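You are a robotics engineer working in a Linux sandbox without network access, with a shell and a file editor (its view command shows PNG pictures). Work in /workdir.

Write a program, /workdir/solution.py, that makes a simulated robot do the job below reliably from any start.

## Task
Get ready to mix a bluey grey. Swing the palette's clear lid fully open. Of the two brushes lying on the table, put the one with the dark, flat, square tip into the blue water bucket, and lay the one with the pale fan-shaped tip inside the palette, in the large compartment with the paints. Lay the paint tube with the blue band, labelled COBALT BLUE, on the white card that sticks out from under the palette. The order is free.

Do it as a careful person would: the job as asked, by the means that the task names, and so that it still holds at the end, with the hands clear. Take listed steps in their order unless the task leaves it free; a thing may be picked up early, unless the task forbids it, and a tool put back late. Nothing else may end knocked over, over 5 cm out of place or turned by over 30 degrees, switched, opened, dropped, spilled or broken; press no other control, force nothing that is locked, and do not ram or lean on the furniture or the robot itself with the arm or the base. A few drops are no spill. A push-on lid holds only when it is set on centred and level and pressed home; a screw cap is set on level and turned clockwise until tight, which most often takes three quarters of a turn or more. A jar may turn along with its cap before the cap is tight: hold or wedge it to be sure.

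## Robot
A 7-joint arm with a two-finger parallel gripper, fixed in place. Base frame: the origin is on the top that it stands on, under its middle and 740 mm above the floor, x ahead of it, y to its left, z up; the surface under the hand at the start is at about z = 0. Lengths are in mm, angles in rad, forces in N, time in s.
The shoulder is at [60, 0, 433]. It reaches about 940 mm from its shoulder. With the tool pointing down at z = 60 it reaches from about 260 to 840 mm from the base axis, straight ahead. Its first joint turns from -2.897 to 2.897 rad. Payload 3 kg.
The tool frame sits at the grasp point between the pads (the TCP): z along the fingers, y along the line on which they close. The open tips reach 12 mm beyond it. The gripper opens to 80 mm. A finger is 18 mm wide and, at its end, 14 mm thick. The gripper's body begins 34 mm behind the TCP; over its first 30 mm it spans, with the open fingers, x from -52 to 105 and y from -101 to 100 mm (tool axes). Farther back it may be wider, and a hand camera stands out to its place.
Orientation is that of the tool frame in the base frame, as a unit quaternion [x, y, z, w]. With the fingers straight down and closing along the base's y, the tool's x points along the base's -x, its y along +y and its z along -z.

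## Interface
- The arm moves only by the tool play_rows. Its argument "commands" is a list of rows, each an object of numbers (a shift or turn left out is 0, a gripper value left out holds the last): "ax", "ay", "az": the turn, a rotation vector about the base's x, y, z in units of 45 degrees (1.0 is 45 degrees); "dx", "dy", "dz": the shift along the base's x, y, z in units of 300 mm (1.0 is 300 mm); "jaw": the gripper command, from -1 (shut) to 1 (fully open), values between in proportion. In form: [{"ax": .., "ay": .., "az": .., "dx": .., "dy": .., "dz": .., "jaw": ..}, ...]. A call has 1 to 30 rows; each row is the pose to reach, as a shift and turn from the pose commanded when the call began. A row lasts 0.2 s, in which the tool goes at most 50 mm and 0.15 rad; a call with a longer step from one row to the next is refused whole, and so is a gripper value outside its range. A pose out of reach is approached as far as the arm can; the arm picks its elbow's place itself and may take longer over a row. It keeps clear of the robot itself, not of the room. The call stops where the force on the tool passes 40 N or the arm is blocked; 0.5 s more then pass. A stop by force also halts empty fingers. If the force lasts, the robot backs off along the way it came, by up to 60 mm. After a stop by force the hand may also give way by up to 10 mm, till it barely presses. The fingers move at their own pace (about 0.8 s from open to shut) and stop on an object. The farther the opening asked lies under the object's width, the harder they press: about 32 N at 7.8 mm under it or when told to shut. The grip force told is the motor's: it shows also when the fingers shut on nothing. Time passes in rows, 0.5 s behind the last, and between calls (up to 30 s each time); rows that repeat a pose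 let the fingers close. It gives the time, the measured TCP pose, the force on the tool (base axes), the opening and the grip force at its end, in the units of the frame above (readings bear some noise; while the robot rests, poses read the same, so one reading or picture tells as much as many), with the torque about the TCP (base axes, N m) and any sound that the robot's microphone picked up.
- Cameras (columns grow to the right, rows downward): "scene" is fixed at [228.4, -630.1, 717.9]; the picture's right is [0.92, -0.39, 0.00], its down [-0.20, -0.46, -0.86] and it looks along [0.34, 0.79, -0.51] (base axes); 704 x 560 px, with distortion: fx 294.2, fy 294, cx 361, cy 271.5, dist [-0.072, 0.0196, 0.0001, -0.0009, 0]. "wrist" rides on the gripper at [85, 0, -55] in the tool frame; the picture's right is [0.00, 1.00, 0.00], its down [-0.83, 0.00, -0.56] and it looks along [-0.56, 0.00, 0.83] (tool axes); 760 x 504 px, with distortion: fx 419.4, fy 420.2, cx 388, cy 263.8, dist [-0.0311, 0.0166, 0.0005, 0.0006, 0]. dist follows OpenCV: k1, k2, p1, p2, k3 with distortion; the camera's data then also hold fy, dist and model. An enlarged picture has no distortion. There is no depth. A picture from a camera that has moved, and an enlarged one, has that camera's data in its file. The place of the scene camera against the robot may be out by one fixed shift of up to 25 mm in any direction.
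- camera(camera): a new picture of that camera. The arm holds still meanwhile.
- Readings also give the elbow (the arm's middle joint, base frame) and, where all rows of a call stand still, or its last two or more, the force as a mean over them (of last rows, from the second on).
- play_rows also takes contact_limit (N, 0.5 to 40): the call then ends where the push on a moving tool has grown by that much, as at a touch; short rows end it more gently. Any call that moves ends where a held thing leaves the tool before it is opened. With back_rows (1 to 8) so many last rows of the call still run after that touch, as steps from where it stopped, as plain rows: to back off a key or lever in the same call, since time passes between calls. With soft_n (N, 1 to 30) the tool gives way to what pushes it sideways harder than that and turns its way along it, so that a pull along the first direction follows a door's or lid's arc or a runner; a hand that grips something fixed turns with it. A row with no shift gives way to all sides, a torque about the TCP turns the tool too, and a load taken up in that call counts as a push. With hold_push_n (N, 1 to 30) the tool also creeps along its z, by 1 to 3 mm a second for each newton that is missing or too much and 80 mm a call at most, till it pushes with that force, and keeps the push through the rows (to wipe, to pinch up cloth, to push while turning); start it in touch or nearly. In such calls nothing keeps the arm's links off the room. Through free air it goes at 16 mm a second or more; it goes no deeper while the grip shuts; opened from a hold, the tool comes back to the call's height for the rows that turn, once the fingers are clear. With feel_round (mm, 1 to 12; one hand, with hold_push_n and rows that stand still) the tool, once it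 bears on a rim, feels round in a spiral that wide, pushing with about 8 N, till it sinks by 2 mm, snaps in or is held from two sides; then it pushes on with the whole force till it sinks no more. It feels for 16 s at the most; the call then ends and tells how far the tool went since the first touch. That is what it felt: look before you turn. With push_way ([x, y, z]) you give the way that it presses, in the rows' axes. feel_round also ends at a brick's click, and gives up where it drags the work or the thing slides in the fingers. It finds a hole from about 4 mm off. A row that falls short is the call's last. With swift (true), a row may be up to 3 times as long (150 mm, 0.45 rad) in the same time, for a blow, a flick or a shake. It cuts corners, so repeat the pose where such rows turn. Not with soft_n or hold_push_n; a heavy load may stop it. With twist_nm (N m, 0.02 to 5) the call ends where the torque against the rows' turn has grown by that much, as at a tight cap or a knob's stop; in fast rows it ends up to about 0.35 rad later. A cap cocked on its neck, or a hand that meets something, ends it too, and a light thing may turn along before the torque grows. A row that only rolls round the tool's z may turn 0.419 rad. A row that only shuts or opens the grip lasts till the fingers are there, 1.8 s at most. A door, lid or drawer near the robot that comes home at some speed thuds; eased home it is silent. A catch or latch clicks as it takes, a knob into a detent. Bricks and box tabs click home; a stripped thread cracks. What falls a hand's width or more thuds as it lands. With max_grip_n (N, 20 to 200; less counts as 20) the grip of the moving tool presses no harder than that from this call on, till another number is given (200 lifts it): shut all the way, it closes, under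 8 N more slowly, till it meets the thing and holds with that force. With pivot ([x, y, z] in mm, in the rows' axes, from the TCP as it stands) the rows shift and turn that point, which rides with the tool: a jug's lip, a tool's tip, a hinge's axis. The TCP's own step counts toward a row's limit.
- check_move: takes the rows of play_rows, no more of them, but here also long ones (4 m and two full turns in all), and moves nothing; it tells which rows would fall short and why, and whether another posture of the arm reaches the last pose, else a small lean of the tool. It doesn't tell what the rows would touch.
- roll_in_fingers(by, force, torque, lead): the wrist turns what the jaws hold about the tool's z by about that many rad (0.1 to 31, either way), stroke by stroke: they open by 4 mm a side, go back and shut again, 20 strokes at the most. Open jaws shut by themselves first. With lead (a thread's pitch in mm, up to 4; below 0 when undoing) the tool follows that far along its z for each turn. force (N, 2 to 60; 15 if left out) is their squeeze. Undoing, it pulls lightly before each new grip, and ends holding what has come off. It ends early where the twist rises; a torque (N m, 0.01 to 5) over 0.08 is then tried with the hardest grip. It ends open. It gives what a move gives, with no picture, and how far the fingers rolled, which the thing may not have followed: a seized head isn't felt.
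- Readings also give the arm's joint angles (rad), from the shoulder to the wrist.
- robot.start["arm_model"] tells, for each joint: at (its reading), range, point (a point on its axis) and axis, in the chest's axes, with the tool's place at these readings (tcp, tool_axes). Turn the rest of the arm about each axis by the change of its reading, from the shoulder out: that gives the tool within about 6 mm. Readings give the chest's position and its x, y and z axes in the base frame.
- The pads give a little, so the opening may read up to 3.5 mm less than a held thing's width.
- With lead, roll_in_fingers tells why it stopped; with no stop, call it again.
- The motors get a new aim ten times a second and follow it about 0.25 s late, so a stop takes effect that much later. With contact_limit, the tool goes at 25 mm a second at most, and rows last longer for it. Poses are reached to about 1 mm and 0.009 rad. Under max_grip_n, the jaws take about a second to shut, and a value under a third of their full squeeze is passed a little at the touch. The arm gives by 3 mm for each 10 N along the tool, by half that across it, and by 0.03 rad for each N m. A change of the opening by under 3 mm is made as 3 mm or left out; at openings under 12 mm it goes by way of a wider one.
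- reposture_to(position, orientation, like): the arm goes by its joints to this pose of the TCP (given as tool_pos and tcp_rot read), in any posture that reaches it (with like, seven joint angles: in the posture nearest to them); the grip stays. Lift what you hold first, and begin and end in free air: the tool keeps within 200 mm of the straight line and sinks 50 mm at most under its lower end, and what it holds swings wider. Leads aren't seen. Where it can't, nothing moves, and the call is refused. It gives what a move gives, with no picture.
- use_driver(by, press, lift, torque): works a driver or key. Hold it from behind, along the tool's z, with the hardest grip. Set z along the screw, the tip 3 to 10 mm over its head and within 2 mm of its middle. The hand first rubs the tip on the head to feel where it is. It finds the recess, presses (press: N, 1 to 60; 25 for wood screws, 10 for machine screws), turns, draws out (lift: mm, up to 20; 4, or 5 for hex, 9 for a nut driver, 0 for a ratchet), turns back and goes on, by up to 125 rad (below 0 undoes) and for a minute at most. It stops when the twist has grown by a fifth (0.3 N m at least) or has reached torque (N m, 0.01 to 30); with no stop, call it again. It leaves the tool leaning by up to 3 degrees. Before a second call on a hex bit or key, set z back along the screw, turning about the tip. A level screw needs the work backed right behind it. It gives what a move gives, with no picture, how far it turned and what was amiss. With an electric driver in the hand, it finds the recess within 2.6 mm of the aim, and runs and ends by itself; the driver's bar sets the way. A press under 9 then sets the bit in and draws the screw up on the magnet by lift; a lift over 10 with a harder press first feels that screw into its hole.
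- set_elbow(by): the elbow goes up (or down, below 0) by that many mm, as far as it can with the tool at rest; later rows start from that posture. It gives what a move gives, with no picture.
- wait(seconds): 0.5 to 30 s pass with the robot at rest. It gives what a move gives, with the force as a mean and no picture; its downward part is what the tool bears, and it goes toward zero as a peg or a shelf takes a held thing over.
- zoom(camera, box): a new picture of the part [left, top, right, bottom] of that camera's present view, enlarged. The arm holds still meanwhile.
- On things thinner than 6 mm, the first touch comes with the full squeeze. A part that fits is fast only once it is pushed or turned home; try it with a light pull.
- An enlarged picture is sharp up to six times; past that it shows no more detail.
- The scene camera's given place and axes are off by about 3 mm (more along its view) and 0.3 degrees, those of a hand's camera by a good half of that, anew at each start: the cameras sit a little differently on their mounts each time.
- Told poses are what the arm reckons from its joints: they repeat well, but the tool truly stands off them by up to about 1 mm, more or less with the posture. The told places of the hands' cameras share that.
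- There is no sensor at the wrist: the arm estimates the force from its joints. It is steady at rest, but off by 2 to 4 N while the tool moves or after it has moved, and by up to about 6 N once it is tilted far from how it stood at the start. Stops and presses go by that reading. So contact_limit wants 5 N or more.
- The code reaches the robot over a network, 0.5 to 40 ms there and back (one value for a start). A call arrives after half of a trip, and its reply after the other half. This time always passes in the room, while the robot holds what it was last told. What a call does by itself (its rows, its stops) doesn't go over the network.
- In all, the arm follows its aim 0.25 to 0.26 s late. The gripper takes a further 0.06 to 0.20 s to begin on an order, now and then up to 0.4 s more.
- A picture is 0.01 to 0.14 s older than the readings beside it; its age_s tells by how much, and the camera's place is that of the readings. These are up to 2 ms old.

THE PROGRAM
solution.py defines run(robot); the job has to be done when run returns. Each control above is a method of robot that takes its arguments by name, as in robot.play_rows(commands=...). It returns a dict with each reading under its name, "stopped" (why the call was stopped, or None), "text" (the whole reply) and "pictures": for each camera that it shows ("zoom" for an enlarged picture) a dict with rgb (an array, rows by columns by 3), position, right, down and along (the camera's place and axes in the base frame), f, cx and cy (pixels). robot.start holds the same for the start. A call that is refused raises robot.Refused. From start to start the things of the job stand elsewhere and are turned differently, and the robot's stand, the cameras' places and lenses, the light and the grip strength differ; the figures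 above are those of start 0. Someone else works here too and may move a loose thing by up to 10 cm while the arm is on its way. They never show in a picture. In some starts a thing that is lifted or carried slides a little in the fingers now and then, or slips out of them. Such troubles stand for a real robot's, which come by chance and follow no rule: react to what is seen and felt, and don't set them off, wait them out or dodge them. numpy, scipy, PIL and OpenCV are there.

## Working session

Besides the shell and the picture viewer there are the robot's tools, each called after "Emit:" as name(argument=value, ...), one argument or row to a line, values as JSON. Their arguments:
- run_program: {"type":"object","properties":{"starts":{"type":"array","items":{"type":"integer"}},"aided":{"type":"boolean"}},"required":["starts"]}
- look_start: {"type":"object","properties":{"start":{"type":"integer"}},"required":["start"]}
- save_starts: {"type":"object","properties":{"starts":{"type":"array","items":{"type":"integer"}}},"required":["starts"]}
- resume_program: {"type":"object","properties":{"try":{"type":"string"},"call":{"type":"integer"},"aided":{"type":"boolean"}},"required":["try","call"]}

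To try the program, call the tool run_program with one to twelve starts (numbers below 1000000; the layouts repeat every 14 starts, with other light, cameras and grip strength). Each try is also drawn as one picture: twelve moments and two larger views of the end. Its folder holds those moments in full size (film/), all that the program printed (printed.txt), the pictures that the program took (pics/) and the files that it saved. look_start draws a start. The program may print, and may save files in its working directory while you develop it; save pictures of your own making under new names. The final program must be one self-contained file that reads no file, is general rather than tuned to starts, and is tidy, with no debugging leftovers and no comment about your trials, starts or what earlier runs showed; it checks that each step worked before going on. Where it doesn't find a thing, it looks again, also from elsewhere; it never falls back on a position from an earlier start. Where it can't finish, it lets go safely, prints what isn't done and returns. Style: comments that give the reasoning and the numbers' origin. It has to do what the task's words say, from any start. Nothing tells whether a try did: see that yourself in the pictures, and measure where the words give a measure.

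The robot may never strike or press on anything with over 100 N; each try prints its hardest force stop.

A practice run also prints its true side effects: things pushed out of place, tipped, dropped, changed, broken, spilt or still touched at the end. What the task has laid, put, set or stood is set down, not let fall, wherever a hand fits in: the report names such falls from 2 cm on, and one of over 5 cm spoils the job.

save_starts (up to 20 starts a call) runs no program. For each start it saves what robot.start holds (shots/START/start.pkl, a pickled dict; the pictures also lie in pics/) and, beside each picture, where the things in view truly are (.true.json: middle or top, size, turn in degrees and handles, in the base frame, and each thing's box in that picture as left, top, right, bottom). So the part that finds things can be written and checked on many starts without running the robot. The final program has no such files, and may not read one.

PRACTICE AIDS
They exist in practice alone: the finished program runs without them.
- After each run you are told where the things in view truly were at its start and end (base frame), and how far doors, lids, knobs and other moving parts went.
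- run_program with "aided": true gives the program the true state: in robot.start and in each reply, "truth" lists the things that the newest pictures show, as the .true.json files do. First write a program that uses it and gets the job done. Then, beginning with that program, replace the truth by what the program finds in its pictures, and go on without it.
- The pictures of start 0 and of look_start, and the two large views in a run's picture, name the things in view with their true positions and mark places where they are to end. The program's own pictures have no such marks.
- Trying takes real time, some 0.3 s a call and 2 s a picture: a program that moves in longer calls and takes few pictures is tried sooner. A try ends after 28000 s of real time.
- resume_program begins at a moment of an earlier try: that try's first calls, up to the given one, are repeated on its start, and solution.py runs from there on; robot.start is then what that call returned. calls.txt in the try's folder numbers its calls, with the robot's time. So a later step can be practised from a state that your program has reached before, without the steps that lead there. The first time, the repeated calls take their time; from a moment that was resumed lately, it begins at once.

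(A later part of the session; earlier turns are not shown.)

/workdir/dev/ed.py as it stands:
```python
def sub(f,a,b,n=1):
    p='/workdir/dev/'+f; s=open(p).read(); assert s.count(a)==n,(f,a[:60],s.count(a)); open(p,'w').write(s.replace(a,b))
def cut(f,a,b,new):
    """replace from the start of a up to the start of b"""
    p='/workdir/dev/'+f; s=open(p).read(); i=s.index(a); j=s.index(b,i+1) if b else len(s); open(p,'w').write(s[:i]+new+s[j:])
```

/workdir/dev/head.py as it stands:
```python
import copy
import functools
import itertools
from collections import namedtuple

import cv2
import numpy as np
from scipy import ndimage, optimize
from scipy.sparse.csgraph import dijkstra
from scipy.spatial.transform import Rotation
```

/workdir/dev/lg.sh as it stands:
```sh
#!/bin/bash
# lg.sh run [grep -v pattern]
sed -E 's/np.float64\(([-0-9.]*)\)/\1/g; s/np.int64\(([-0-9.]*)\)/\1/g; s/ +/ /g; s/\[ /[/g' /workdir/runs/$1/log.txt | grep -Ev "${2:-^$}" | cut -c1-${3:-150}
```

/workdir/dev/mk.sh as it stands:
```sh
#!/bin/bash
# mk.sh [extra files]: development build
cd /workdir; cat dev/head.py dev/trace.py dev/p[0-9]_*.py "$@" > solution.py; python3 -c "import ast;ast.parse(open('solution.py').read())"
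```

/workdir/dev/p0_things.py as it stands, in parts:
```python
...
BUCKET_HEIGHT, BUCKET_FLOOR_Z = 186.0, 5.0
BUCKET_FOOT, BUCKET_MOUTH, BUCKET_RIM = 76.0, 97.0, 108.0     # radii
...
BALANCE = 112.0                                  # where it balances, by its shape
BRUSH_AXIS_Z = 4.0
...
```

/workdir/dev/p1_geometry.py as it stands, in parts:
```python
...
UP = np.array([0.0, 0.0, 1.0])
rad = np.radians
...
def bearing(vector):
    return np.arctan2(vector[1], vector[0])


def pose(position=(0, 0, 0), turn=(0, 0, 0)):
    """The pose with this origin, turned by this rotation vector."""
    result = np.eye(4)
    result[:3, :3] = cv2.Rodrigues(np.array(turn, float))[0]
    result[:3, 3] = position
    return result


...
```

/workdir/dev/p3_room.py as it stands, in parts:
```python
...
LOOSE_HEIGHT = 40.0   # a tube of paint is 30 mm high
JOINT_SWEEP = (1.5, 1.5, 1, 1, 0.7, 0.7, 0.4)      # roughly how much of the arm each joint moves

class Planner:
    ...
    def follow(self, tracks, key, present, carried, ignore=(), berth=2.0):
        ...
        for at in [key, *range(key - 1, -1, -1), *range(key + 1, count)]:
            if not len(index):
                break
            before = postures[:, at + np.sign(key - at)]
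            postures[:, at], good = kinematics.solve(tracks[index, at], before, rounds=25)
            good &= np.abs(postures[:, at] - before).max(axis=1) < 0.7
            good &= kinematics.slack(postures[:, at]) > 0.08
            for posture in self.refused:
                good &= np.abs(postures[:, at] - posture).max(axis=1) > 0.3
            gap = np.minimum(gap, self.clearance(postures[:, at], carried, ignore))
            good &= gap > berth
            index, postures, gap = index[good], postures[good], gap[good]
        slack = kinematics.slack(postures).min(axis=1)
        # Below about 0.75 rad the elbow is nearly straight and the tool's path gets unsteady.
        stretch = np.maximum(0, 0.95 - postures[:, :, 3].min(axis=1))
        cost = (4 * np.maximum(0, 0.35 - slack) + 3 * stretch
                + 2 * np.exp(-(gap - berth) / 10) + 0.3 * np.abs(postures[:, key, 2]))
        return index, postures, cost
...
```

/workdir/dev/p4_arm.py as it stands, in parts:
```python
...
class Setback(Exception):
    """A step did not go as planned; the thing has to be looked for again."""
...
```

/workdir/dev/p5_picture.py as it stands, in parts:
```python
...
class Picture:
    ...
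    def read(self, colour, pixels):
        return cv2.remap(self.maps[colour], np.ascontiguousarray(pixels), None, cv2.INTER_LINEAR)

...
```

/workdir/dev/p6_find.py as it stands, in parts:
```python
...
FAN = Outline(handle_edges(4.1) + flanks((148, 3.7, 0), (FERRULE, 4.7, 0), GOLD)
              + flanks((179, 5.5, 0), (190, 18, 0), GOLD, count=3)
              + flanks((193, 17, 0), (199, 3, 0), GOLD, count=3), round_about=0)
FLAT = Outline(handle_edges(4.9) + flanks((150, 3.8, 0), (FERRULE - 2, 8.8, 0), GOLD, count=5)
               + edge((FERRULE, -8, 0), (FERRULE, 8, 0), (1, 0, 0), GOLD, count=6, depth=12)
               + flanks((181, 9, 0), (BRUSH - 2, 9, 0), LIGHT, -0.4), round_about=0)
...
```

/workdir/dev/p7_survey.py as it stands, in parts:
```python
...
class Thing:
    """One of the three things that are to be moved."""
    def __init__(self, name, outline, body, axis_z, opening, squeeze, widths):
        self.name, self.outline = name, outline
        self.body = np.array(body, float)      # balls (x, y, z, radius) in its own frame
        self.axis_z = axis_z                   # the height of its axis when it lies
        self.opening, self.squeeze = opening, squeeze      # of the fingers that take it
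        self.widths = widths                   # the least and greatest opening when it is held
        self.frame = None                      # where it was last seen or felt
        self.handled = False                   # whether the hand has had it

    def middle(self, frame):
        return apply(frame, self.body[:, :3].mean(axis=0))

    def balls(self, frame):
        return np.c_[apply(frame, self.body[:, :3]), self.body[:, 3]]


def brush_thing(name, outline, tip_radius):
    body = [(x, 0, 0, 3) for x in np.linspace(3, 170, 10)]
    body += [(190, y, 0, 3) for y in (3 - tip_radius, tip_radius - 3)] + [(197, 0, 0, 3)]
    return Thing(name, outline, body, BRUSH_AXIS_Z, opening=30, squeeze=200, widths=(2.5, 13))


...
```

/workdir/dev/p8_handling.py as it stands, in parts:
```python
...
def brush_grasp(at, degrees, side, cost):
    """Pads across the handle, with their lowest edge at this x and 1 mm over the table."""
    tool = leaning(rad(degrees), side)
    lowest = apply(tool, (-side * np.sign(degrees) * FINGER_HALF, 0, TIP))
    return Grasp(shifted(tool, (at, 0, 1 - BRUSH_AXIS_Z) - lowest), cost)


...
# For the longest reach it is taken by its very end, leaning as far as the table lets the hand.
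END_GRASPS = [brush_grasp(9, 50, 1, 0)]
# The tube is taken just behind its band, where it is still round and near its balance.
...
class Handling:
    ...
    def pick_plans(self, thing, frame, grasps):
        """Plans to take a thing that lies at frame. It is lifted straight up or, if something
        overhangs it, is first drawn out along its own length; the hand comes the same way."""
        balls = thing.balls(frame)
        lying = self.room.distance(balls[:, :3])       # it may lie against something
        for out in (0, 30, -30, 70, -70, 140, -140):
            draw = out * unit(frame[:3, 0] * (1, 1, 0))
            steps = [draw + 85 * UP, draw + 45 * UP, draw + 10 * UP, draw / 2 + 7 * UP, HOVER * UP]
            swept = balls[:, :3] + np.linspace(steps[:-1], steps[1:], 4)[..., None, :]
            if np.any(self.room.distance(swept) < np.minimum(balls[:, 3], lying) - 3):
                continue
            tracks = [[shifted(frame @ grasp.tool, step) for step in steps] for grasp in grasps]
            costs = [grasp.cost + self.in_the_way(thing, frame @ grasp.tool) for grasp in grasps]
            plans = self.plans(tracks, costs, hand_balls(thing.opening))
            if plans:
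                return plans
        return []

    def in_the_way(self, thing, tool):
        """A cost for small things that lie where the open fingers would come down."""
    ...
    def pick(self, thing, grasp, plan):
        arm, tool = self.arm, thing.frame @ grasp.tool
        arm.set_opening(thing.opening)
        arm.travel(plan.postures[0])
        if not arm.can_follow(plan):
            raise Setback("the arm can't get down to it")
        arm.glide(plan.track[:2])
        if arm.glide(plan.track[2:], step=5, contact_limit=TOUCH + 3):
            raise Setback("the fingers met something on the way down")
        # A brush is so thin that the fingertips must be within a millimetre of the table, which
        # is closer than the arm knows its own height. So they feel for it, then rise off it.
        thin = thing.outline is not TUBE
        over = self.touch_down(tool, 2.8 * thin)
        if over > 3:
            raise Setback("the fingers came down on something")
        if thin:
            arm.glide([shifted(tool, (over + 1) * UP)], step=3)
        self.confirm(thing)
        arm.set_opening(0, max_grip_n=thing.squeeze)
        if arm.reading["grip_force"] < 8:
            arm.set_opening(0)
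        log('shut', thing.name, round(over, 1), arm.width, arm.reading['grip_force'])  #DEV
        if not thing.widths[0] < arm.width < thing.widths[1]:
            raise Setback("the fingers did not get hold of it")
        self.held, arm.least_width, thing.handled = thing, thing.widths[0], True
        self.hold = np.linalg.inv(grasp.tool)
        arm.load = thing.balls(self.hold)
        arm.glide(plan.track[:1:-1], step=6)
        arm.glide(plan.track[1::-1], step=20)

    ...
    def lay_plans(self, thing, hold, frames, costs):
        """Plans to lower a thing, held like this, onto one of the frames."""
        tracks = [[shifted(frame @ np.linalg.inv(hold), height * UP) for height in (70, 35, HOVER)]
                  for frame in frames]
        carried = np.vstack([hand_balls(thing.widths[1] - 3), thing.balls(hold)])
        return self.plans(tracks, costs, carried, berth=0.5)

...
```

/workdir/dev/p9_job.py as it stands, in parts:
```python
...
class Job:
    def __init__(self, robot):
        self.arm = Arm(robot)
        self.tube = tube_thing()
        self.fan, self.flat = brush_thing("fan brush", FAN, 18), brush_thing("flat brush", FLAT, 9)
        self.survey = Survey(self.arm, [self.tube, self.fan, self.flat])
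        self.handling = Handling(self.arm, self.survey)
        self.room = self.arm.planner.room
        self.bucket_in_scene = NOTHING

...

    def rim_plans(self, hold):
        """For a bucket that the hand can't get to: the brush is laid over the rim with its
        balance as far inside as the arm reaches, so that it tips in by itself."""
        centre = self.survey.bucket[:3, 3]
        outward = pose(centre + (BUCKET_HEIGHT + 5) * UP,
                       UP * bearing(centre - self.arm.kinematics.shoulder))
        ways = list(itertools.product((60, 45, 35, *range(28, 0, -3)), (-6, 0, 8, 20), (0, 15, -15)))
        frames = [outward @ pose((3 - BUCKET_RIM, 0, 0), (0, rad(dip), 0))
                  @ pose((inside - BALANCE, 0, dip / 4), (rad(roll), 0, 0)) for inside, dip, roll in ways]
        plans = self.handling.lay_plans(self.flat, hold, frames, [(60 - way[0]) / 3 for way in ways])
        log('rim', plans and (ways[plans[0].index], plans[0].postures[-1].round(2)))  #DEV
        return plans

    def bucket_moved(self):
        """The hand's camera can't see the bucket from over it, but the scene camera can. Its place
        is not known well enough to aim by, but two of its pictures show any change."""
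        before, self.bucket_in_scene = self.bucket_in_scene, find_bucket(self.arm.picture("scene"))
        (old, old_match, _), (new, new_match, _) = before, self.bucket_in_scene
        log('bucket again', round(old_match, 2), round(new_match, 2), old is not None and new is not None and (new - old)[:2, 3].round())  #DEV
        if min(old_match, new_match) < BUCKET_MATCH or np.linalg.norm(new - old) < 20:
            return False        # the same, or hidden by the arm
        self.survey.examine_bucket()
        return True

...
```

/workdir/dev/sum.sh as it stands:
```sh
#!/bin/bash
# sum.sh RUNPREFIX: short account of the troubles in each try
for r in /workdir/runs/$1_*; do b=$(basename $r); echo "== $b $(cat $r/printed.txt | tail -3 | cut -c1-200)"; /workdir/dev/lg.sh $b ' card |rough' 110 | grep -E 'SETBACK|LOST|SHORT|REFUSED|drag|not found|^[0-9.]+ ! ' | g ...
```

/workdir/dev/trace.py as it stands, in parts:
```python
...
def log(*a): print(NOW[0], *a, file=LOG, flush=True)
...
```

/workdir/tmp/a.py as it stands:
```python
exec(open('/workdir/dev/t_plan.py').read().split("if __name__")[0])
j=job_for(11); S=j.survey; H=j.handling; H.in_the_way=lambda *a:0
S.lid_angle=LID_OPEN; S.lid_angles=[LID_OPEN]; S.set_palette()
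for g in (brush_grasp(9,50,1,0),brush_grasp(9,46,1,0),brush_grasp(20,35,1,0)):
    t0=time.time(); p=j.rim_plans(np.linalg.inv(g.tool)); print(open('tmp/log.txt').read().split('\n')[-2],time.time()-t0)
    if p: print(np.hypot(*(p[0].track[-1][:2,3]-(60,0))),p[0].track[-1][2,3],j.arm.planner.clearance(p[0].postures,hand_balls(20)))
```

Emit:
resume_program(
  try="026_start11",
  call=162,
  aided=true,
)

```text
start 11: the program ran to its end; ended at 230 s after 6 calls; force stops 0; side effects: none; picture: runs/028_start11/film.png
truly, at the start (base frame, mm): palette lid middle [834.0, -256.0, 197.0], turned to 0.3 degrees (shut 0.0, open 109.0); flat brush middle [686.0, -467.0, 5.0], turned -178.0 degrees; water bucket middle [1094.0, -413.0, 93.0], turned -130.0 degrees; fan stippler brush middle [328.0, -399.0, 4.0], turned 20.0 degrees; palette top [836.0, -253.0, 158.0], turned -130.0 degrees; paint tube middle [477.0, -53.0, 8.0], turned -135.0 degrees; test board middle [807.0, -234.0, 151.0], turned -130.0 degrees
truly, at the end (base frame, mm): palette lid middle [953.0, -113.0, 265.0], turned to 109.0 degrees (shut 0.0, open 109.0); flat brush middle [995.0, -371.0, 189.0], turned -22.0 degrees; water bucket middle [1094.0, -413.0, 93.0], turned -130.0 degrees; fan stippler brush middle [834.0, -239.0, 162.0], turned -37.0 degrees; palette top [835.0, -250.0, 158.0], turned -131.0 degrees; paint tube middle [686.0, -124.0, 161.0], turned -42.0 degrees; test board middle [807.0, -234.0, 151.0], turned -130.0 degrees; rigger brush middle [931.0, -347.0, 174.0], turned 49.0 degrees; round brush middle [930.0, -332.0, 161.0], turned 49.0 degrees; detail brush middle [943.0, -348.0, 161.0], turned 49.0 degrees; palette middle [835.0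, -250.0, 169.0], turned -131.0 degrees; paint chest middle [817.0, -227.0, 74.0], turned -130.0 degrees; bucket handle middle [1157.0, -467.0, 110.0], turned to -36.0 degrees (shut -36.0, open 100.0); easel frame middle [1112.0, -151.0, 537.0], turned to 0.0 degrees (shut 0.0, open 7.0); strut wing nut middle [985.0, 44.0, 363.0], turned to 0.0 degrees (shut 0.0, open 180.0); canvas middle [1104.0, -174.0, 638.0], turned -130.0 degrees
truly, parts that move: palette lid turns from 0 (shut) to 109 (open) degrees: 0.3 at the start, 0.3 to 109 on the way, 109 at the end; bucket handle turns from -36 (shut) to 100 (open) degrees: -36 at the start, -36 to -36 on the way, -36 at the end; easel frame turns from 0 (shut) to 7 (open) degrees: 0 at the start, 0 to 0 on the way, 0 at the end; strut wing nut turns from 0 (shut) to 180 (open) degrees: 0 at the start, 0 to 0 on the way, 0 at the end
[904.2, -335.0, 206.8]
[([995.0, -371.0, 189.0], 0)]
```

```bash
cd /workdir; cat > tmp/e.py <<'E'
exec(open('/workdir/dev/ed.py').read())
sub('p8_handling.py','brush_grasp(9, 50, 1, 0)','brush_grasp(7, 50, 1, 0)')
cut('p9_job.py','    def rim_plans(self','    def bucket_moved(self','''    def rim_plans(self, hold):
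        """For a bucket that the hand can't get to: the brush is held over the rim with its
        balance as far inside as the arm reaches, so that it tips in by itself. A little
        higher up, nearer to the shoulder's level, the arm reaches a little farther."""
        centre = self.survey.bucket[:3, 3]
        rim = (pose(centre + BUCKET_HEIGHT * UP, UP * bearing(centre - self.arm.kinematics.shoulder))
               @ pose((3 - BUCKET_RIM, 0, 0)))
        frames, costs = [], []
        for inside, gap, dip in itertools.product(range(36, 6, -2), (5, 22, 40), (0, -5)):
            frames.append(rim @ pose((0, 0, gap), (0, rad(dip), 0)) @ pose((inside - BALANCE, 0, 0)))
            costs.append((36 - inside) / 2 + gap / 20)
        plans = self.handling.lay_plans(self.flat, hold, frames, costs)
        log('rim', plans and (list(itertools.product(range(36, 6, -2), (5, 22, 40), (0, -5)))[plans[0].index], plans[0].postures[-1].round(2)))  #DEV
        return plans

''')
sub('p3_room.py','''                good &= np.abs(postures[:, at] - posture).max(axis=1) > 0.3
''','''                good &= np.any(np.abs(postures[:, at] - posture) > SAME_POSTURE, axis=1)
''')
sub('p3_room.py','''JOINT_SWEEP =''','''SAME_POSTURE = (0.3, 0.3, 0.3, 0.08, 0.3, 0.3, 0.3)     # the elbow alone sets the reach
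JOINT_SWEEP =''')
E
python3 tmp/e.py; sed -i 's/for g in (.*/for g in END_GRASPS:/' tmp/a.py; python3 tmp/a.py; dev/mk.sh
```

```text
0 rim ((24, 40, -5), array([-0.44,  1.54,  0.18,  0.46, -0.3 ,  0.2 , -3.02])) 0.16678857803344727
923.3314493992061 234.20708637797793 [87.5  54.29 27.81]
```

Emit:
run_program(
  starts=[109,123,137],
  aided=true,
)

```text
start 109: the program ran to its end; ended at 1040 s after 789 calls; force stops 0; side effects: none; picture: runs/029_start109/film.png
truly, at the start (base frame, mm): palette lid middle [834.0, -256.0, 197.0], turned to 0.3 degrees (shut 0.0, open 109.0); flat brush middle [686.0, -467.0, 5.0], turned -178.0 degrees; water bucket middle [1094.0, -413.0, 93.0], turned -130.0 degrees; fan stippler brush middle [328.0, -399.0, 4.0], turned 20.0 degrees; palette top [836.0, -253.0, 158.0], turned -130.0 degrees; paint tube middle [477.0, -53.0, 8.0], turned -135.0 degrees; test board middle [807.0, -234.0, 151.0], turned -130.0 degrees
truly, at the end (base frame, mm): palette lid middle [953.0, -116.0, 265.0], turned to 109.0 degrees (shut 0.0, open 109.0); flat brush middle [656.0, -536.0, 5.0], turned 162.0 degrees; water bucket middle [1094.0, -413.0, 93.0], turned -130.0 degrees; fan stippler brush middle [838.0, -245.0, 162.0], turned -39.0 degrees; palette top [836.0, -253.0, 158.0], turned -130.0 degrees; paint tube middle [681.0, -129.0, 161.0], turned -39.0 degrees; test board middle [807.0, -234.0, 151.0], turned -130.0 degrees; upper paint drawer middle [796.0, -252.0, 95.0], slid to 0.0 (shut 0.0, open 155.0); lower paint drawer middle [796.0, -252.0, 29.0], slid to 0.0 (shut 0.0, open 155.0); palette middle [836.0, -253.0, 169.0], turned -130.0 degrees; paint chest middle [817.0, -227.0,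 74.0], turned -130.0 degrees; rigger brush middle [932.0, -350.0, 174.0], turned 50.0 degrees; detail brush middle [944.0, -350.0, 161.0], turned 50.0 degrees
truly, parts that move: palette lid turns from 0 (shut) to 109 (open) degrees: 0.3 at the start, 0.3 to 109 on the way, 109 at the end; easel frame turns from 0 (shut) to 7 (open) degrees: 0 at the start, 0 to 0 on the way, 0 at the end; upper paint drawer slides from 0 (shut) to 155 (open) mm: 0 at the start, 0 to 0 on the way, 0 at the end; lower paint drawer slides from 0 (shut) to 155 (open) mm: 0 at the start, 0 to 0 on the way, 0 at the end; bucket handle turns from -36 (shut) to 100 (open) degrees: -36 at the start, -36 to -36 on the way, -36 at the end; water mister trigger turns from 0 (shut) to 20 (open) degrees: -0 at the start, -0 to -0 on the way, -0 at the end
Not done: putting the flat brush into the bucket, as the fingers did not get hold of it.

start 123: the program ran to its end; ended at 219 s after 163 calls; force stops 0; side effects: none; picture: runs/029_start123/film.png
truly, at the start (base frame, mm): palette lid middle [834.0, -256.0, 197.0], turned to 0.3 degrees (shut 0.0, open 109.0); flat brush middle [686.0, -467.0, 5.0], turned -178.0 degrees; water bucket middle [1094.0, -413.0, 93.0], turned -130.0 degrees; fan stippler brush middle [328.0, -399.0, 4.0], turned 20.0 degrees; palette top [836.0, -253.0, 158.0], turned -130.0 degrees; paint tube middle [477.0, -53.0, 8.0], turned -135.0 degrees; test board middle [807.0, -234.0, 151.0], turned -130.0 degrees
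truly, at the end (base frame, mm): palette lid middle [953.0, -115.0, 265.0], turned to 109.0 degrees (shut 0.0, open 109.0); water bucket middle [1094.0, -413.0, 93.0], turned -130.0 degrees; fan stippler brush middle [837.0, -247.0, 162.0], turned -38.0 degrees; palette top [837.0, -253.0, 158.0], turned -130.0 degrees; paint tube middle [680.0, -130.0, 161.0], turned -39.0 degrees; test board middle [807.0, -234.0, 151.0], turned -130.0 degrees; rigger brush middle [932.0, -349.0, 174.0], turned 50.0 degrees; palette middle [837.0, -253.0, 169.0], turned -130.0 degrees; round brush middle [932.0, -334.0, 161.0], turned 50.0 degrees; detail brush middle [945.0, -350.0, 161.0], turned 50.0 degrees; easel frame middle [1112.0, -151.0, 537.0], turned to 0.0 degrees (shut 0.0, open 7.0); upper paint drawer middle [796.0, -252.0, 95.0], slid to 0.0 (shut 0.0, open 155.0); tube cap middle [646.0, -172.0, 168.0], turned -39.0 degrees; canvas middle [1104.0, -174.0, 638.0], turned -130.0 degrees; paint chest middle [817.0, -227.0, 74.0], turned -130.0 degrees; lower paint drawer middle [796.0, -252.0, 29.0], slid to 0.0 (shut 0.0, open 155.0)
truly, parts that move: palette lid turns from 0 (shut) to 109 (open) degrees: 0.3 at the start, 0.3 to 109 on the way, 109 at the end; easel frame turns from 0 (shut) to 7 (open) degrees: 0 at the start, 0 to 0 on the way, 0 at the end; upper paint drawer slides from 0 (shut) to 155 (open) mm: 0 at the start, 0 to 0 on the way, 0 at the end; lower paint drawer slides from 0 (shut) to 155 (open) mm: 0 at the start, 0 to 0 on the way, 0 at the end; bucket handle turns from -36 (shut) to 100 (open) degrees: -36 at the start, -36 to -36 on the way, -36 at the end

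start 137: the program ran to its end; ended at 234 s after 177 calls; force stops 0; side effects: none; picture: runs/029_start137/film.png
truly, at the start (base frame, mm): palette lid middle [834.0, -256.0, 197.0], turned to 0.3 degrees (shut 0.0, open 109.0); flat brush middle [686.0, -467.0, 5.0], turned -179.0 degrees; water bucket middle [1094.0, -413.0, 93.0], turned -130.0 degrees; fan stippler brush middle [328.0, -399.0, 4.0], turned 20.0 degrees; palette top [836.0, -254.0, 158.0], turned -130.0 degrees; paint tube middle [477.0, -53.0, 8.0], turned -135.0 degrees; test board middle [807.0, -235.0, 151.0], turned -130.0 degrees
truly, at the end (base frame, mm): palette lid middle [953.0, -114.0, 265.0], turned to 109.0 degrees (shut 0.0, open 109.0); water bucket middle [1094.0, -413.0, 93.0], turned -130.0 degrees; fan stippler brush middle [836.0, -240.0, 162.0], turned -40.0 degrees; palette top [836.0, -251.0, 158.0], turned -131.0 degrees; paint tube middle [681.0, -127.0, 161.0], turned -40.0 degrees; test board middle [807.0, -235.0, 151.0], turned -130.0 degrees; rigger brush middle [930.0, -349.0, 174.0], turned 49.0 degrees; palette middle [836.0, -251.0, 169.0], turned -131.0 degrees; round brush middle [931.0, -333.0, 161.0], turned 49.0 degrees; detail brush middle [943.0, -349.0, 161.0], turned 49.0 degrees; easel frame middle [1112.0, -151.0, 537.0], turned to 0.0 degrees (shut 0.0, open 7.0); upper paint drawer middle [796.0, -252.0, 95.0], slid to 0.0 (shut 0.0, open 155.0); canvas middle [1104.0, -174.0, 638.0], turned -130.0 degrees; tube cap middle [646.0, -169.0, 168.0], turned -40.0 degrees; paint chest middle [817.0, -227.0, 74.0], turned -130.0 degrees; lower paint drawer middle [796.0, -252.0, 29.0], slid to 0.0 (shut 0.0, open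 155.0)
truly, parts that move: palette lid turns from 0 (shut) to 109 (open) degrees: 0.3 at the start, 0.3 to 109 on the way, 109 at the end; strut wing nut turns from 0 (shut) to 180 (open) degrees: 0 at the start, 0 to 0 on the way, 0 at the end; easel frame turns from 0 (shut) to 7 (open) degrees: 0 at the start, 0 to 0 on the way, 0 at the end; upper paint drawer slides from 0 (shut) to 155 (open) mm: 0 at the start, 0 to 0 on the way, 0 at the end; lower paint drawer slides from 0 (shut) to 155 (open) mm: 0 at the start, 0 to 0 on the way, 0 at the end; bucket handle turns from -36 (shut) to 100 (open) degrees: -36 at the start, -36 to -36 on the way, -36 at the end; water mister trigger turns from 0 (shut) to 20 (open) degrees: -0 at the start, -0 to -0 on the way, -0 at the end
```

```bash
cd /workdir; dev/sum.sh 029 110; for s in 109 123 137; do dev/lg.sh 029_start$s ' card |rough|dip gap| tray .* yaw' 130 | grep -E 'rim|flat br|lowered' | tail -5; done
```

```text
== 029_start109 Not done: putting the flat brush into the bucket, as the fingers did not get hold of it.
138.4 flat MOVED;162.8 flat the fingers did not get hold of it;191.3 flat the fingers did not get hold of it;220.6 flat the fingers did not get hold of it;247.8 flat the fingers did not get hold of it;276.0 flat the fingers did not get hold of it;303.2 flat the fingers did not get hold of it;330.1 flat the fingers did not get hold of it;358.6 flat the fingers did not get hold of it;386.0 flat the fingers did not get hold of it;414.7 flat the fingers did not get hold of it;443.2 flat the fingers did not get hold of it;473.1 flat the fingers did not get hold of it;501.9 flat the fingers did not get hold of it;530.7 flat the fingers did not get hold of it;559.9 flat the fingers did not get hold of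 it;598.8 flat the fingers did not get hold of it;627.6 flat the fingers did not get hold of it;656.9 flat the fingers did not get hold of it;686.8 flat the fingers did not get hold of it;716.1 flat the fingers did not get hold of it;746.0 flat the fingers did not get hold of it;775.8 flat the fingers did not get hold of it;804.9 flat the fingers did not get hold of it;832.5 flat the fingers did not get hold of it;862.6 flat the fingers did not get hold of it;890.8 flat the fingers did not get hold of it;920.1 flat the fingers did not get hold of it;949.9 flat the fingers did not get hold of it;977.8 flat the fingers did not get hold of it;1006.1 flat the fingers did not get hold of it;1035.3 flat the fingers did not get hold of it;
== 029_start123 

== 029_start137 
93.8 fan MOVED;
1006.1 shut flat brush -0.9 14.6 21.5
1021.5 found flat brush 0.73 err [1 0 -1] yaw -1 pitch 1/0
1021.5 bring flat brush None
1021.5 rim ((24, 40, 0), array([-0.48, 1.44, 0.24, 0.57, -0.4 , 0.28, -2.98]))
1035.3 shut flat brush -0.6 14.9 21.8
168.0 bring flat brush (0, 1.42, 8.55)
180.0 shut flat brush -1.3 3.6 27.2
182.7 rim ((28, 40, -5), array([-0.46, 1.52, 0.2 , 0.49, -0.36, 0.19, -2.99]))
197.7 lowered -0.1 err [-3 2 0] yaw 0 pitch 5/5
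198.7 MOVE flat br [1009 -382 227] -> [1092 -432 65] 155.0 143
196.3 rim ((26, 40, 0), array([-0.46, 1.49, 0.25, 0.49, -0.37, 0.31, -3.01]))
210.5 lowered 0.2 err [-2 1 -1] yaw -0 pitch -0/1
211.6 MOVE flat br [1008 -378 227] -> [1051 -403 95] -8.0 80
212.8 MOVE flat br [1051 -403 95] -> [1062 -403 87] -6.0 58
214.5 MOVE flat br [1062 -403 87] -> [1089 -405 61] -5.0 34
```

```bash
cd /workdir; cat > tmp/e.py <<'E'
exec(open('/workdir/dev/ed.py').read())
sub('p7_survey.py','def brush_thing(name, outline, tip_radius):','def brush_thing(name, outline, tip_radius, ferrule_width):')
sub('p7_survey.py','''    return Thing(name, outline, body, BRUSH_AXIS_Z, opening=30, squeeze=200, widths=(2.5, 13))''','''    return Thing(name, outline, body, BRUSH_AXIS_Z, opening=30, squeeze=200,
                 widths=(2.3, ferrule_width + 3))''')
sub('p9_job.py','''        self.fan, self.flat = brush_thing("fan brush", FAN, 18), brush_thing("flat brush", FLAT, 9)
''','''        self.fan = brush_thing("fan brush", FAN, tip_radius=18, ferrule_width=10)
        self.flat = brush_thing("flat brush", FLAT, tip_radius=9, ferrule_width=18)
''')
sub('p7_survey.py','''        self.handled = False                   # whether the hand has had it
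''','''        self.handled = False                   # whether the hand has had it
        self.misses = []                       # the grasps that failed where it lies now

    def missed(self, grasp, why):
        """Notes a grasp that failed, so that another is preferred; gives the error to raise."""
        self.misses.append(grasp)
        return Setback(why)
''')
sub('p8_handling.py','''raise Setback("the fingers met something on the way down")''','''raise thing.missed(grasp, "the fingers met something on the way down")''')
sub('p8_handling.py','''raise Setback("the fingers came down on something")''','''raise thing.missed(grasp, "the fingers came down on something")''')
sub('p8_handling.py','''raise Setback("the fingers did not get hold of it")''','''raise thing.missed(grasp, "the fingers did not get hold of it")''')
sub('p8_handling.py','''        self.held, arm.least_width, thing.handled = thing, thing.widths[0], True
''','''        thing.handled, thing.misses = True, []
        self.held, arm.least_width = thing, thing.widths[0]
''')
sub('p8_handling.py','''            costs = [grasp.cost + self.in_the_way(thing, frame @ grasp.tool) for grasp in grasps]
''','''            costs = [grasp.cost + self.in_the_way(thing, frame @ grasp.tool)
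                     + sum(miss is grasp for miss in thing.misses) for grasp in grasps]
''')
E
python3 tmp/e.py; dev/mk.sh
```

```text
(no output)
```

Emit:
run_program(
  starts=[109,106,107,108,111,112,113,114],
  aided=true,
)

```text
start 109: the program ran to its end; ended at 236 s after 176 calls; force stops 0; side effects: none; picture: runs/030_start109/film.png
truly, at the start (base frame, mm): palette lid middle [834.0, -256.0, 197.0], turned to 0.3 degrees (shut 0.0, open 109.0); flat brush middle [686.0, -467.0, 5.0], turned -178.0 degrees; water bucket middle [1094.0, -413.0, 93.0], turned -130.0 degrees; fan stippler brush middle [328.0, -399.0, 4.0], turned 20.0 degrees; palette top [836.0, -253.0, 158.0], turned -130.0 degrees; paint tube middle [477.0, -53.0, 8.0], turned -135.0 degrees; test board middle [807.0, -234.0, 151.0], turned -130.0 degrees
truly, at the end (base frame, mm): palette lid middle [953.0, -115.0, 265.0], turned to 109.0 degrees (shut 0.0, open 109.0); water bucket middle [1094.0, -413.0, 93.0], turned -130.0 degrees; fan stippler brush middle [839.0, -244.0, 162.0], turned -40.0 degrees; palette top [836.0, -252.0, 158.0], turned -130.0 degrees; paint tube middle [681.0, -129.0, 161.0], turned -40.0 degrees; test board middle [807.0, -234.0, 151.0], turned -130.0 degrees; rigger brush middle [931.0, -349.0, 174.0], turned 50.0 degrees; palette middle [836.0, -252.0, 169.0], turned -130.0 degrees; round brush middle [931.0, -334.0, 161.0], turned 50.0 degrees; detail brush middle [944.0, -350.0, 161.0], turned 50.0 degrees; upper paint drawer middle [796.0, -252.0, 95.0], slid to 0.0 (shut 0.0, open 155.0); paint chest middle [817.0, -227.0, 74.0], turned -130.0 degrees; tube cap middle [646.0, -171.0, 168.0], turned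 -40.0 degrees; lower paint drawer middle [796.0, -252.0, 29.0], slid to 0.0 (shut 0.0, open 155.0); easel frame middle [1112.0, -151.0, 537.0], turned to 0.0 degrees (shut 0.0, open 7.0); canvas middle [1104.0, -174.0, 638.0], turned -130.0 degrees
truly, parts that move: palette lid turns from 0 (shut) to 109 (open) degrees: 0.3 at the start, 0.3 to 109 on the way, 109 at the end; easel frame turns from 0 (shut) to 7 (open) degrees: 0 at the start, 0 to 0 on the way, 0 at the end; upper paint drawer slides from 0 (shut) to 155 (open) mm: 0 at the start, 0 to 0 on the way, 0 at the end; lower paint drawer slides from 0 (shut) to 155 (open) mm: 0 at the start, 0 to 0 on the way, 0 at the end; bucket handle turns from -36 (shut) to 100 (open) degrees: -36 at the start, -36 to -36 on the way, -36 at the end; water mister trigger turns from 0 (shut) to 20 (open) degrees: -0 at the start, -0 to -0 on the way, -0 at the end

start 106: the program ran to its end; ended at 203 s after 142 calls; force stops 0; side effects: none; picture: runs/030_start106/film.png
truly, at the start (base frame, mm): palette lid middle [622.0, -43.0, 197.0], turned to 0.3 degrees (shut 0.0, open 109.0); flat brush middle [649.0, -427.0, 5.0], turned -49.0 degrees; water bucket middle [819.0, -281.0, 93.0], turned 52.0 degrees; fan stippler brush middle [216.0, -254.0, 4.0], turned -50.0 degrees; palette top [624.0, -41.0, 158.0], turned -130.0 degrees; paint tube middle [265.0, 159.0, 8.0], turned -135.0 degrees; test board middle [595.0, -22.0, 151.0], turned -130.0 degrees; strut wing nut middle [773.0, 256.0, 363.0], turned to 0.0 degrees (shut 0.0, open 180.0)
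truly, at the end (base frame, mm): palette lid middle [741.0, 96.0, 265.0], turned to 109.0 degrees (shut 0.0, open 109.0); flat brush middle [750.0, -295.0, 101.0], turned 24.0 degrees; water bucket middle [819.0, -281.0, 93.0], turned 52.0 degrees; fan stippler brush middle [624.0, -33.0, 162.0], turned -38.0 degrees; palette top [624.0, -41.0, 158.0], turned -130.0 degrees; paint tube middle [469.0, 81.0, 161.0], turned -42.0 degrees; test board middle [595.0, -22.0, 151.0], turned -130.0 degrees; rigger brush middle [720.0, -138.0, 174.0], turned 50.0 degrees; detail brush middle [732.0, -138.0, 161.0], turned 50.0 degrees; round brush middle [720.0, -123.0, 161.0], turned 50.0 degrees; bucket handle middle [754.0, -229.0, 110.0], turned to -36.0 degrees (shut -36.0, open 100.0); palette middle [624.0, -41.0, 169.0], turned -130.0 degrees
truly, parts that move: palette lid turns from 0 (shut) to 109 (open) degrees: 0.3 at the start, 0.3 to 109 on the way, 109 at the end; strut wing nut turns from 0 (shut) to 180 (open) degrees: 0 at the start, 0 to 0 on the way, 0 at the end; easel frame turns from 0 (shut) to 7 (open) degrees: 0 at the start, 0 to 0 on the way, 0 at the end; upper paint drawer slides from 0 (shut) to 155 (open) mm: 0 at the start, 0 to 0 on the way, 0 at the end; lower paint drawer slides from 0 (shut) to 155 (open) mm: 0 at the start, 0 to 0 on the way, 0 at the end; bucket handle turns from -36 (shut) to 100 (open) degrees: -36 at the start, -36 to -36 on the way, -36 at the end

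start 107: the program ran to its end; ended at 288 s after 203 calls; force stops 0; side effects: none; picture: runs/030_start107/film.png
truly, at the start (base frame, mm): palette lid middle [409.0, -471.0, 197.0], turned to 0.3 degrees (shut 0.0, open 109.0); flat brush middle [75.0, -511.0, 5.0], turned -136.0 degrees; water bucket middle [444.0, -782.0, 93.0], turned 177.0 degrees; fan stippler brush middle [66.0, -317.0, 4.0], turned -98.0 degrees; palette top [412.0, -471.0, 158.0], turned -175.0 degrees; paint tube middle [300.0, -76.0, 8.0], turned -180.0 degrees; test board middle [405.0, -437.0, 151.0], turned -175.0 degrees
truly, at the end (base frame, mm): palette lid middle [592.0, -456.0, 265.0], turned to 109.0 degrees (shut 0.0, open 109.0); flat brush middle [375.0, -759.0, 101.0], turned -40.0 degrees; water bucket middle [444.0, -782.0, 93.0], turned 177.0 degrees; fan stippler brush middle [420.0, -465.0, 162.0], turned -85.0 degrees; palette top [412.0, -471.0, 158.0], turned -175.0 degrees; paint tube middle [392.0, -272.0, 161.0], turned -87.0 degrees; test board middle [405.0, -437.0, 151.0], turned -175.0 degrees; rigger brush middle [411.0, -607.0, 174.0], turned 5.0 degrees; detail brush middle [419.0, -616.0, 161.0], turned 5.0 degrees; round brush middle [422.0, -596.0, 161.0], turned 5.0 degrees; canvas middle [657.0, -604.0, 638.0], turned -175.0 degrees; easel frame middle [679.0, -594.0, 537.0], turned to 0.0 degrees (shut 0.0, open 7.0); palette middle [412.0, -471.0, 169.0], turned -175.0 degrees
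truly, parts that move: palette lid turns from 0 (shut) to 109 (open) degrees: 0.3 at the start, 0.3 to 109 on the way, 109 at the end; easel frame turns from 0 (shut) to 7 (open) degrees: 0 at the start, 0 to 0 on the way, 0 at the end; strut wing nut turns from 0 (shut) to 180 (open) degrees: 0 at the start, 0 to 0 on the way, 0 at the end; upper paint drawer slides from 0 (shut) to 155 (open) mm: 0 at the start, 0 to 0 on the way, 0 at the end; bucket handle turns from -36 (shut) to 100 (open) degrees: -36 at the start, -36 to -36 on the way, -36 at the end; lower paint drawer slides from 0 (shut) to 155 (open) mm: 0 at the start, 0 to 0 on the way, 0 at the end

start 108: the program ran to its end; ended at 189 s after 131 calls; force stops 0; side effects: none; picture: runs/030_start108/film.png
truly, at the start (base frame, mm): palette lid middle [409.0, -571.0, 197.0], turned to 0.3 degrees (shut 0.0, open 109.0); flat brush middle [90.0, -623.0, 5.0], turned -41.0 degrees; water bucket middle [481.0, -866.0, 93.0], turned -175.0 degrees; fan stippler brush middle [73.0, -281.0, 4.0], turned 152.0 degrees; palette top [412.0, -571.0, 158.0], turned -175.0 degrees; paint tube middle [300.0, -176.0, 8.0], turned -180.0 degrees; test board middle [405.0, -537.0, 151.0], turned -175.0 degrees
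truly, at the end (base frame, mm): palette lid middle [592.0, -556.0, 265.0], turned to 109.0 degrees (shut 0.0, open 109.0); water bucket middle [481.0, -866.0, 93.0], turned -175.0 degrees; fan stippler brush middle [420.0, -565.0, 162.0], turned -84.0 degrees; palette top [412.0, -571.0, 158.0], turned -175.0 degrees; paint tube middle [392.0, -372.0, 161.0], turned -86.0 degrees; test board middle [405.0, -537.0, 151.0], turned -175.0 degrees; canvas middle [657.0, -704.0, 638.0], turned -175.0 degrees; easel frame middle [679.0, -694.0, 537.0], turned to 0.0 degrees (shut 0.0, open 7.0); rigger brush middle [412.0, -707.0, 174.0], turned 5.0 degrees; round brush middle [422.0, -696.0, 161.0], turned 5.0 degrees; detail brush middle [420.0, -716.0, 161.0], turned 5.0 degrees; palette middle [412.0, -571.0, 169.0], turned -175.0 degrees
truly, parts that move: palette lid turns from 0 (shut) to 109 (open) degrees: 0.3 at the start, 0.3 to 109 on the way, 109 at the end; strut wing nut turns from 0 (shut) to 180 (open) degrees: 0 at the start, 0 to 0 on the way, 0 at the end; easel frame turns from 0 (shut) to 7 (open) degrees: 0 at the start, 0 to 0 on the way, 0 at the end; upper paint drawer slides from 0 (shut) to 155 (open) mm: 0 at the start, 0 to 0 on the way, 0 at the end; lower paint drawer slides from 0 (shut) to 155 (open) mm: 0 at the start, 0 to 0 on the way, 0 at the end; bucket handle turns from -36 (shut) to 100 (open) degrees: -36 at the start, -36 to -36 on the way, -36 at the end

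start 111: the program ran to its end; ended at 241 s after 170 calls; force stops 0; side effects: none; picture: runs/030_start111/film.png
truly, at the start (base frame, mm): palette lid middle [421.0, 409.0, 197.0], turned to 0.3 degrees (shut 0.0, open 109.0); flat brush middle [423.0, 173.0, 5.0], turned 15.0 degrees; water bucket middle [727.0, 518.0, 93.0], turned -3.0 degrees; fan stippler brush middle [279.0, 24.0, 4.0], turned -176.0 degrees; palette top [420.0, 412.0, 158.0], turned -85.0 degrees; paint tube middle [25.0, 300.0, 8.0], turned -90.0 degrees; test board middle [387.0, 405.0, 151.0], turned -85.0 degrees
truly, at the end (base frame, mm): palette lid middle [406.0, 592.0, 265.0], turned to 109.0 degrees (shut 0.0, open 109.0); flat brush middle [710.0, 444.0, 102.0], turned 81.0 degrees; water bucket middle [727.0, 518.0, 93.0], turned -3.0 degrees; fan stippler brush middle [418.0, 420.0, 162.0], turned 6.0 degrees; palette top [420.0, 412.0, 158.0], turned -85.0 degrees; paint tube middle [224.0, 385.0, 161.0], turned -178.0 degrees; test board middle [387.0, 405.0, 151.0], turned -85.0 degrees; rigger brush middle [556.0, 411.0, 174.0], turned 95.0 degrees; detail brush middle [565.0, 420.0, 161.0], turned 95.0 degrees; round brush middle [546.0, 422.0, 161.0], turned 95.0 degrees; palette middle [420.0, 412.0, 169.0], turned -85.0 degrees; easel frame middle [544.0, 680.0, 537.0], turned to 0.0 degrees (shut 0.0, open 7.0); bucket handle middle [732.0, 601.0, 110.0], turned to -36.0 degrees (shut -36.0, open 100.0); canvas middle [554.0, 657.0, 638.0], turned -85.0 degrees; paint chest middle [388.0, 417.0, 74.0], turned -85.0 degrees
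truly, parts that move: palette lid turns from 0 (shut) to 109 (open) degrees: 0.3 at the start, 0.3 to 109 on the way, 109 at the end; easel frame turns from 0 (shut) to 7 (open) degrees: 0 at the start, 0 to 0 on the way, 0 at the end; upper paint drawer slides from 0 (shut) to 155 (open) mm: 0 at the start, 0 to 0 on the way, 0 at the end; bucket handle turns from -36 (shut) to 100 (open) degrees: -36 at the start, -36 to -36 on the way, -36 at the end; strut wing nut turns from 0 (shut) to 180 (open) degrees: 0 at the start, 0 to 0 on the way, 0 at the end; lower paint drawer slides from 0 (shut) to 155 (open) mm: 0 at the start, 0 to 0 on the way, 0 at the end; water mister trigger turns from 0 (shut) to 20 (open) degrees: -0 at the start, -0 to -0 on the way, -0 at the end

start 112: the program ran to its end; ended at 320 s after 236 calls; force stops 0; side effects: none; picture: runs/030_start112/film.png
truly, at the start (base frame, mm): palette lid middle [587.0, -8.0, 197.0], turned to 0.3 degrees (shut 0.0, open 109.0); flat brush middle [613.0, -454.0, 5.0], turned -56.0 degrees; water bucket middle [798.0, -251.0, 93.0], turned -124.0 degrees; fan stippler brush middle [250.0, -115.0, 4.0], turned 7.0 degrees; palette top [588.0, -6.0, 158.0], turned -130.0 degrees; paint tube middle [230.0, 194.0, 8.0], turned -135.0 degrees; test board middle [560.0, 13.0, 151.0], turned -130.0 degrees
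truly, at the end (base frame, mm): palette lid middle [705.0, 132.0, 265.0], turned to 109.0 degrees (shut 0.0, open 109.0); water bucket middle [798.0, -251.0, 93.0], turned -124.0 degrees; fan stippler brush middle [588.0, 1.0, 162.0], turned -40.0 degrees; palette top [589.0, -6.0, 158.0], turned -130.0 degrees; test board middle [560.0, 13.0, 151.0], turned -130.0 degrees; rigger brush middle [685.0, -102.0, 174.0], turned 50.0 degrees; detail brush middle [697.0, -103.0, 161.0], turned 50.0 degrees; round brush middle [684.0, -87.0, 161.0], turned 50.0 degrees; palette middle [589.0, -6.0, 169.0], turned -130.0 degrees
truly, parts that move: palette lid turns from 0 (shut) to 109 (open) degrees: 0.3 at the start, 0.3 to 109 on the way, 109 at the end; easel frame turns from 0 (shut) to 7 (open) degrees: 0 at the start, 0 to 0 on the way, 0 at the end; upper paint drawer slides from 0 (shut) to 155 (open) mm: 0 at the start, 0 to 0 on the way, 0 at the end; lower paint drawer slides from 0 (shut) to 155 (open) mm: 0 at the start, 0 to 0 on the way, 0 at the end; bucket handle turns from -36 (shut) to 100 (open) degrees: -36 at the start, -36 to -36 on the way, -36 at the end

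start 113: the program ran to its end; ended at 218 s after 151 calls; force stops 0; side effects: none; picture: runs/030_start113/film.png
truly, at the start (base frame, mm): palette lid middle [622.0, -44.0, 197.0], turned to 0.3 degrees (shut 0.0, open 109.0); flat brush middle [519.0, -379.0, 5.0], turned 119.0 degrees; water bucket middle [878.0, -218.0, 93.0], turned -139.0 degrees; fan stippler brush middle [155.0, -175.0, 4.0], turned -116.0 degrees; palette top [624.0, -41.0, 158.0], turned -130.0 degrees; paint tube middle [265.0, 159.0, 8.0], turned -135.0 degrees; test board middle [595.0, -22.0, 151.0], turned -130.0 degrees
truly, at the end (base frame, mm): palette lid middle [741.0, 96.0, 265.0], turned to 109.0 degrees (shut 0.0, open 109.0); flat brush middle [810.0, -238.0, 101.0], turned 17.0 degrees; water bucket middle [878.0, -218.0, 93.0], turned -139.0 degrees; fan stippler brush middle [626.0, -31.0, 162.0], turned -39.0 degrees; palette top [624.0, -41.0, 158.0], turned -130.0 degrees; paint tube middle [476.0, 91.0, 161.0], turned -42.0 degrees; test board middle [595.0, -22.0, 151.0], turned -130.0 degrees; rigger brush middle [720.0, -138.0, 174.0], turned 50.0 degrees; detail brush middle [732.0, -138.0, 161.0], turned 50.0 degrees; round brush middle [720.0, -123.0, 161.0], turned 50.0 degrees; bucket handle middle [932.0, -281.0, 110.0], turned to -36.0 degrees (shut -36.0, open 100.0); palette middle [624.0, -41.0, 169.0], turned -130.0 degrees; upper paint drawer middle [583.0, -40.0, 95.0], slid to 0.0 (shut 0.0, open 155.0); paint chest middle [605.0, -15.0, 74.0], turned -130.0 degrees; lower paint drawer middle [583.0, -40.0, 29.0], slid to 0.0 (shut 0.0, open 155.0); easel frame middle [900.0, 61.0, 537.0], turned to 0.0 degrees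 (shut 0.0, open 7.0)
truly, parts that move: palette lid turns from 0 (shut) to 109 (open) degrees: 0.3 at the start, 0.3 to 109 on the way, 109 at the end; strut wing nut turns from 0 (shut) to 180 (open) degrees: 0 at the start, 0 to 0 on the way, 0 at the end; easel frame turns from 0 (shut) to 7 (open) degrees: 0 at the start, 0 to 0 on the way, 0 at the end; upper paint drawer slides from 0 (shut) to 155 (open) mm: 0 at the start, 0 to 0 on the way, 0 at the end; lower paint drawer slides from 0 (shut) to 155 (open) mm: 0 at the start, 0 to 0 on the way, 0 at the end; bucket handle turns from -36 (shut) to 100 (open) degrees: -36 at the start, -36 to -36 on the way, -36 at the end

start 114: the program ran to its end; ended at 353 s after 261 calls; force stops 0; side effects: none; picture: runs/030_start114/film.png
truly, at the start (base frame, mm): palette lid middle [622.0, -43.0, 197.0], turned to 0.3 degrees (shut 0.0, open 109.0); flat brush middle [657.0, -518.0, 5.0], turned 17.0 degrees; water bucket middle [882.0, -201.0, 93.0], turned -130.0 degrees; fan stippler brush middle [390.0, -350.0, 4.0], turned 53.0 degrees; palette top [624.0, -41.0, 158.0], turned -130.0 degrees; paint tube middle [265.0, 159.0, 8.0], turned -135.0 degrees; test board middle [595.0, -22.0, 151.0], turned -130.0 degrees; strut wing nut middle [773.0, 256.0, 363.0], turned to 0.0 degrees (shut 0.0, open 180.0)
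truly, at the end (base frame, mm): palette lid middle [741.0, 97.0, 265.0], turned to 109.0 degrees (shut 0.0, open 109.0); flat brush middle [811.0, -215.0, 101.0], turned 22.0 degrees; water bucket middle [882.0, -201.0, 93.0], turned -130.0 degrees; fan stippler brush middle [627.0, -36.0, 162.0], turned -40.0 degrees; palette top [624.0, -41.0, 158.0], turned -130.0 degrees; paint tube middle [471.0, 85.0, 161.0], turned -40.0 degrees; test board middle [595.0, -22.0, 151.0], turned -130.0 degrees; rigger brush middle [722.0, -135.0, 174.0], turned 50.0 degrees; detail brush middle [732.0, -138.0, 161.0], turned 50.0 degrees; canvas middle [892.0, 38.0, 638.0], turned -130.0 degrees; round brush middle [720.0, -123.0, 161.0], turned 50.0 degrees; easel frame middle [900.0, 61.0, 537.0], turned to 0.0 degrees (shut 0.0, open 7.0); palette middle [624.0, -41.0, 169.0], turned -130.0 degrees
truly, parts that move: palette lid turns from 0 (shut) to 109 (open) degrees: 0.3 at the start, 0.3 to 109 on the way, 109 at the end; strut wing nut turns from 0 (shut) to 180 (open) degrees: 0 at the start, 0 to 0 on the way, 0 at the end; easel frame turns from 0 (shut) to 7 (open) degrees: 0 at the start, 0 to 0 on the way, 0 at the end; upper paint drawer slides from 0 (shut) to 155 (open) mm: 0 at the start, 0 to 0 on the way, 0 at the end; lower paint drawer slides from 0 (shut) to 155 (open) mm: 0 at the start, 0 to 0 on the way, 0 at the end; bucket handle turns from -36 (shut) to 100 (open) degrees: -36 at the start, -36 to -36 on the way, -36 at the end
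```

```bash
cd /workdir; dev/sum.sh 030 110 | cut -c1-700
```

```text
== 030_start106 

== 030_start107 
156.2 flat SLIP;188.8 flat SLIP;214.9 flat SLIP;
== 030_start108 

== 030_start109 
92.2 fan MOVED;
== 030_start111 
54.6 drag -2.76 [14. 264. 20.] [0.01 -0.57 -0.82] -1.0;211.7 not found flat brush [(True, array([698., 421., 23.]), 0.0)];215.3 not found flat brush [(False, array([430., 419., 168.]), 0.53), (True, array([550., 427., 167.]), 0.43),;236.7 not found flat brush [(True, array([474., 362., -2.]), 0.09)];241.1 not found flat brush [(False, array([430., 419., 167.]), 0.51), (True, array([550., 427., 169.]), 0.43),;
== 030_start112 
39.2 not found paint tube [];107.3 fan SLIP;131.3 fan SLIP;145.9 fan MOVED;172.9 fan SLIP;244.4 flat SLIP;
== 030_start113 
117.7 fan SLIP;195.5 not found flat brush [(False, array([636., -38., 162.]), 0.51), (True, array([729., -121., 168.]), 0.42);217.8 not found flat brush [(False, array([636., -38., 161.]), 0.54), (True, array([728., -121., 168.]), 0.41);
== 030_start114 
100.7 fan SLIP;128.9 fan SLIP;194.5 flat SLIP;222.6 flat SLIP;280.9 flat MOVED;
```

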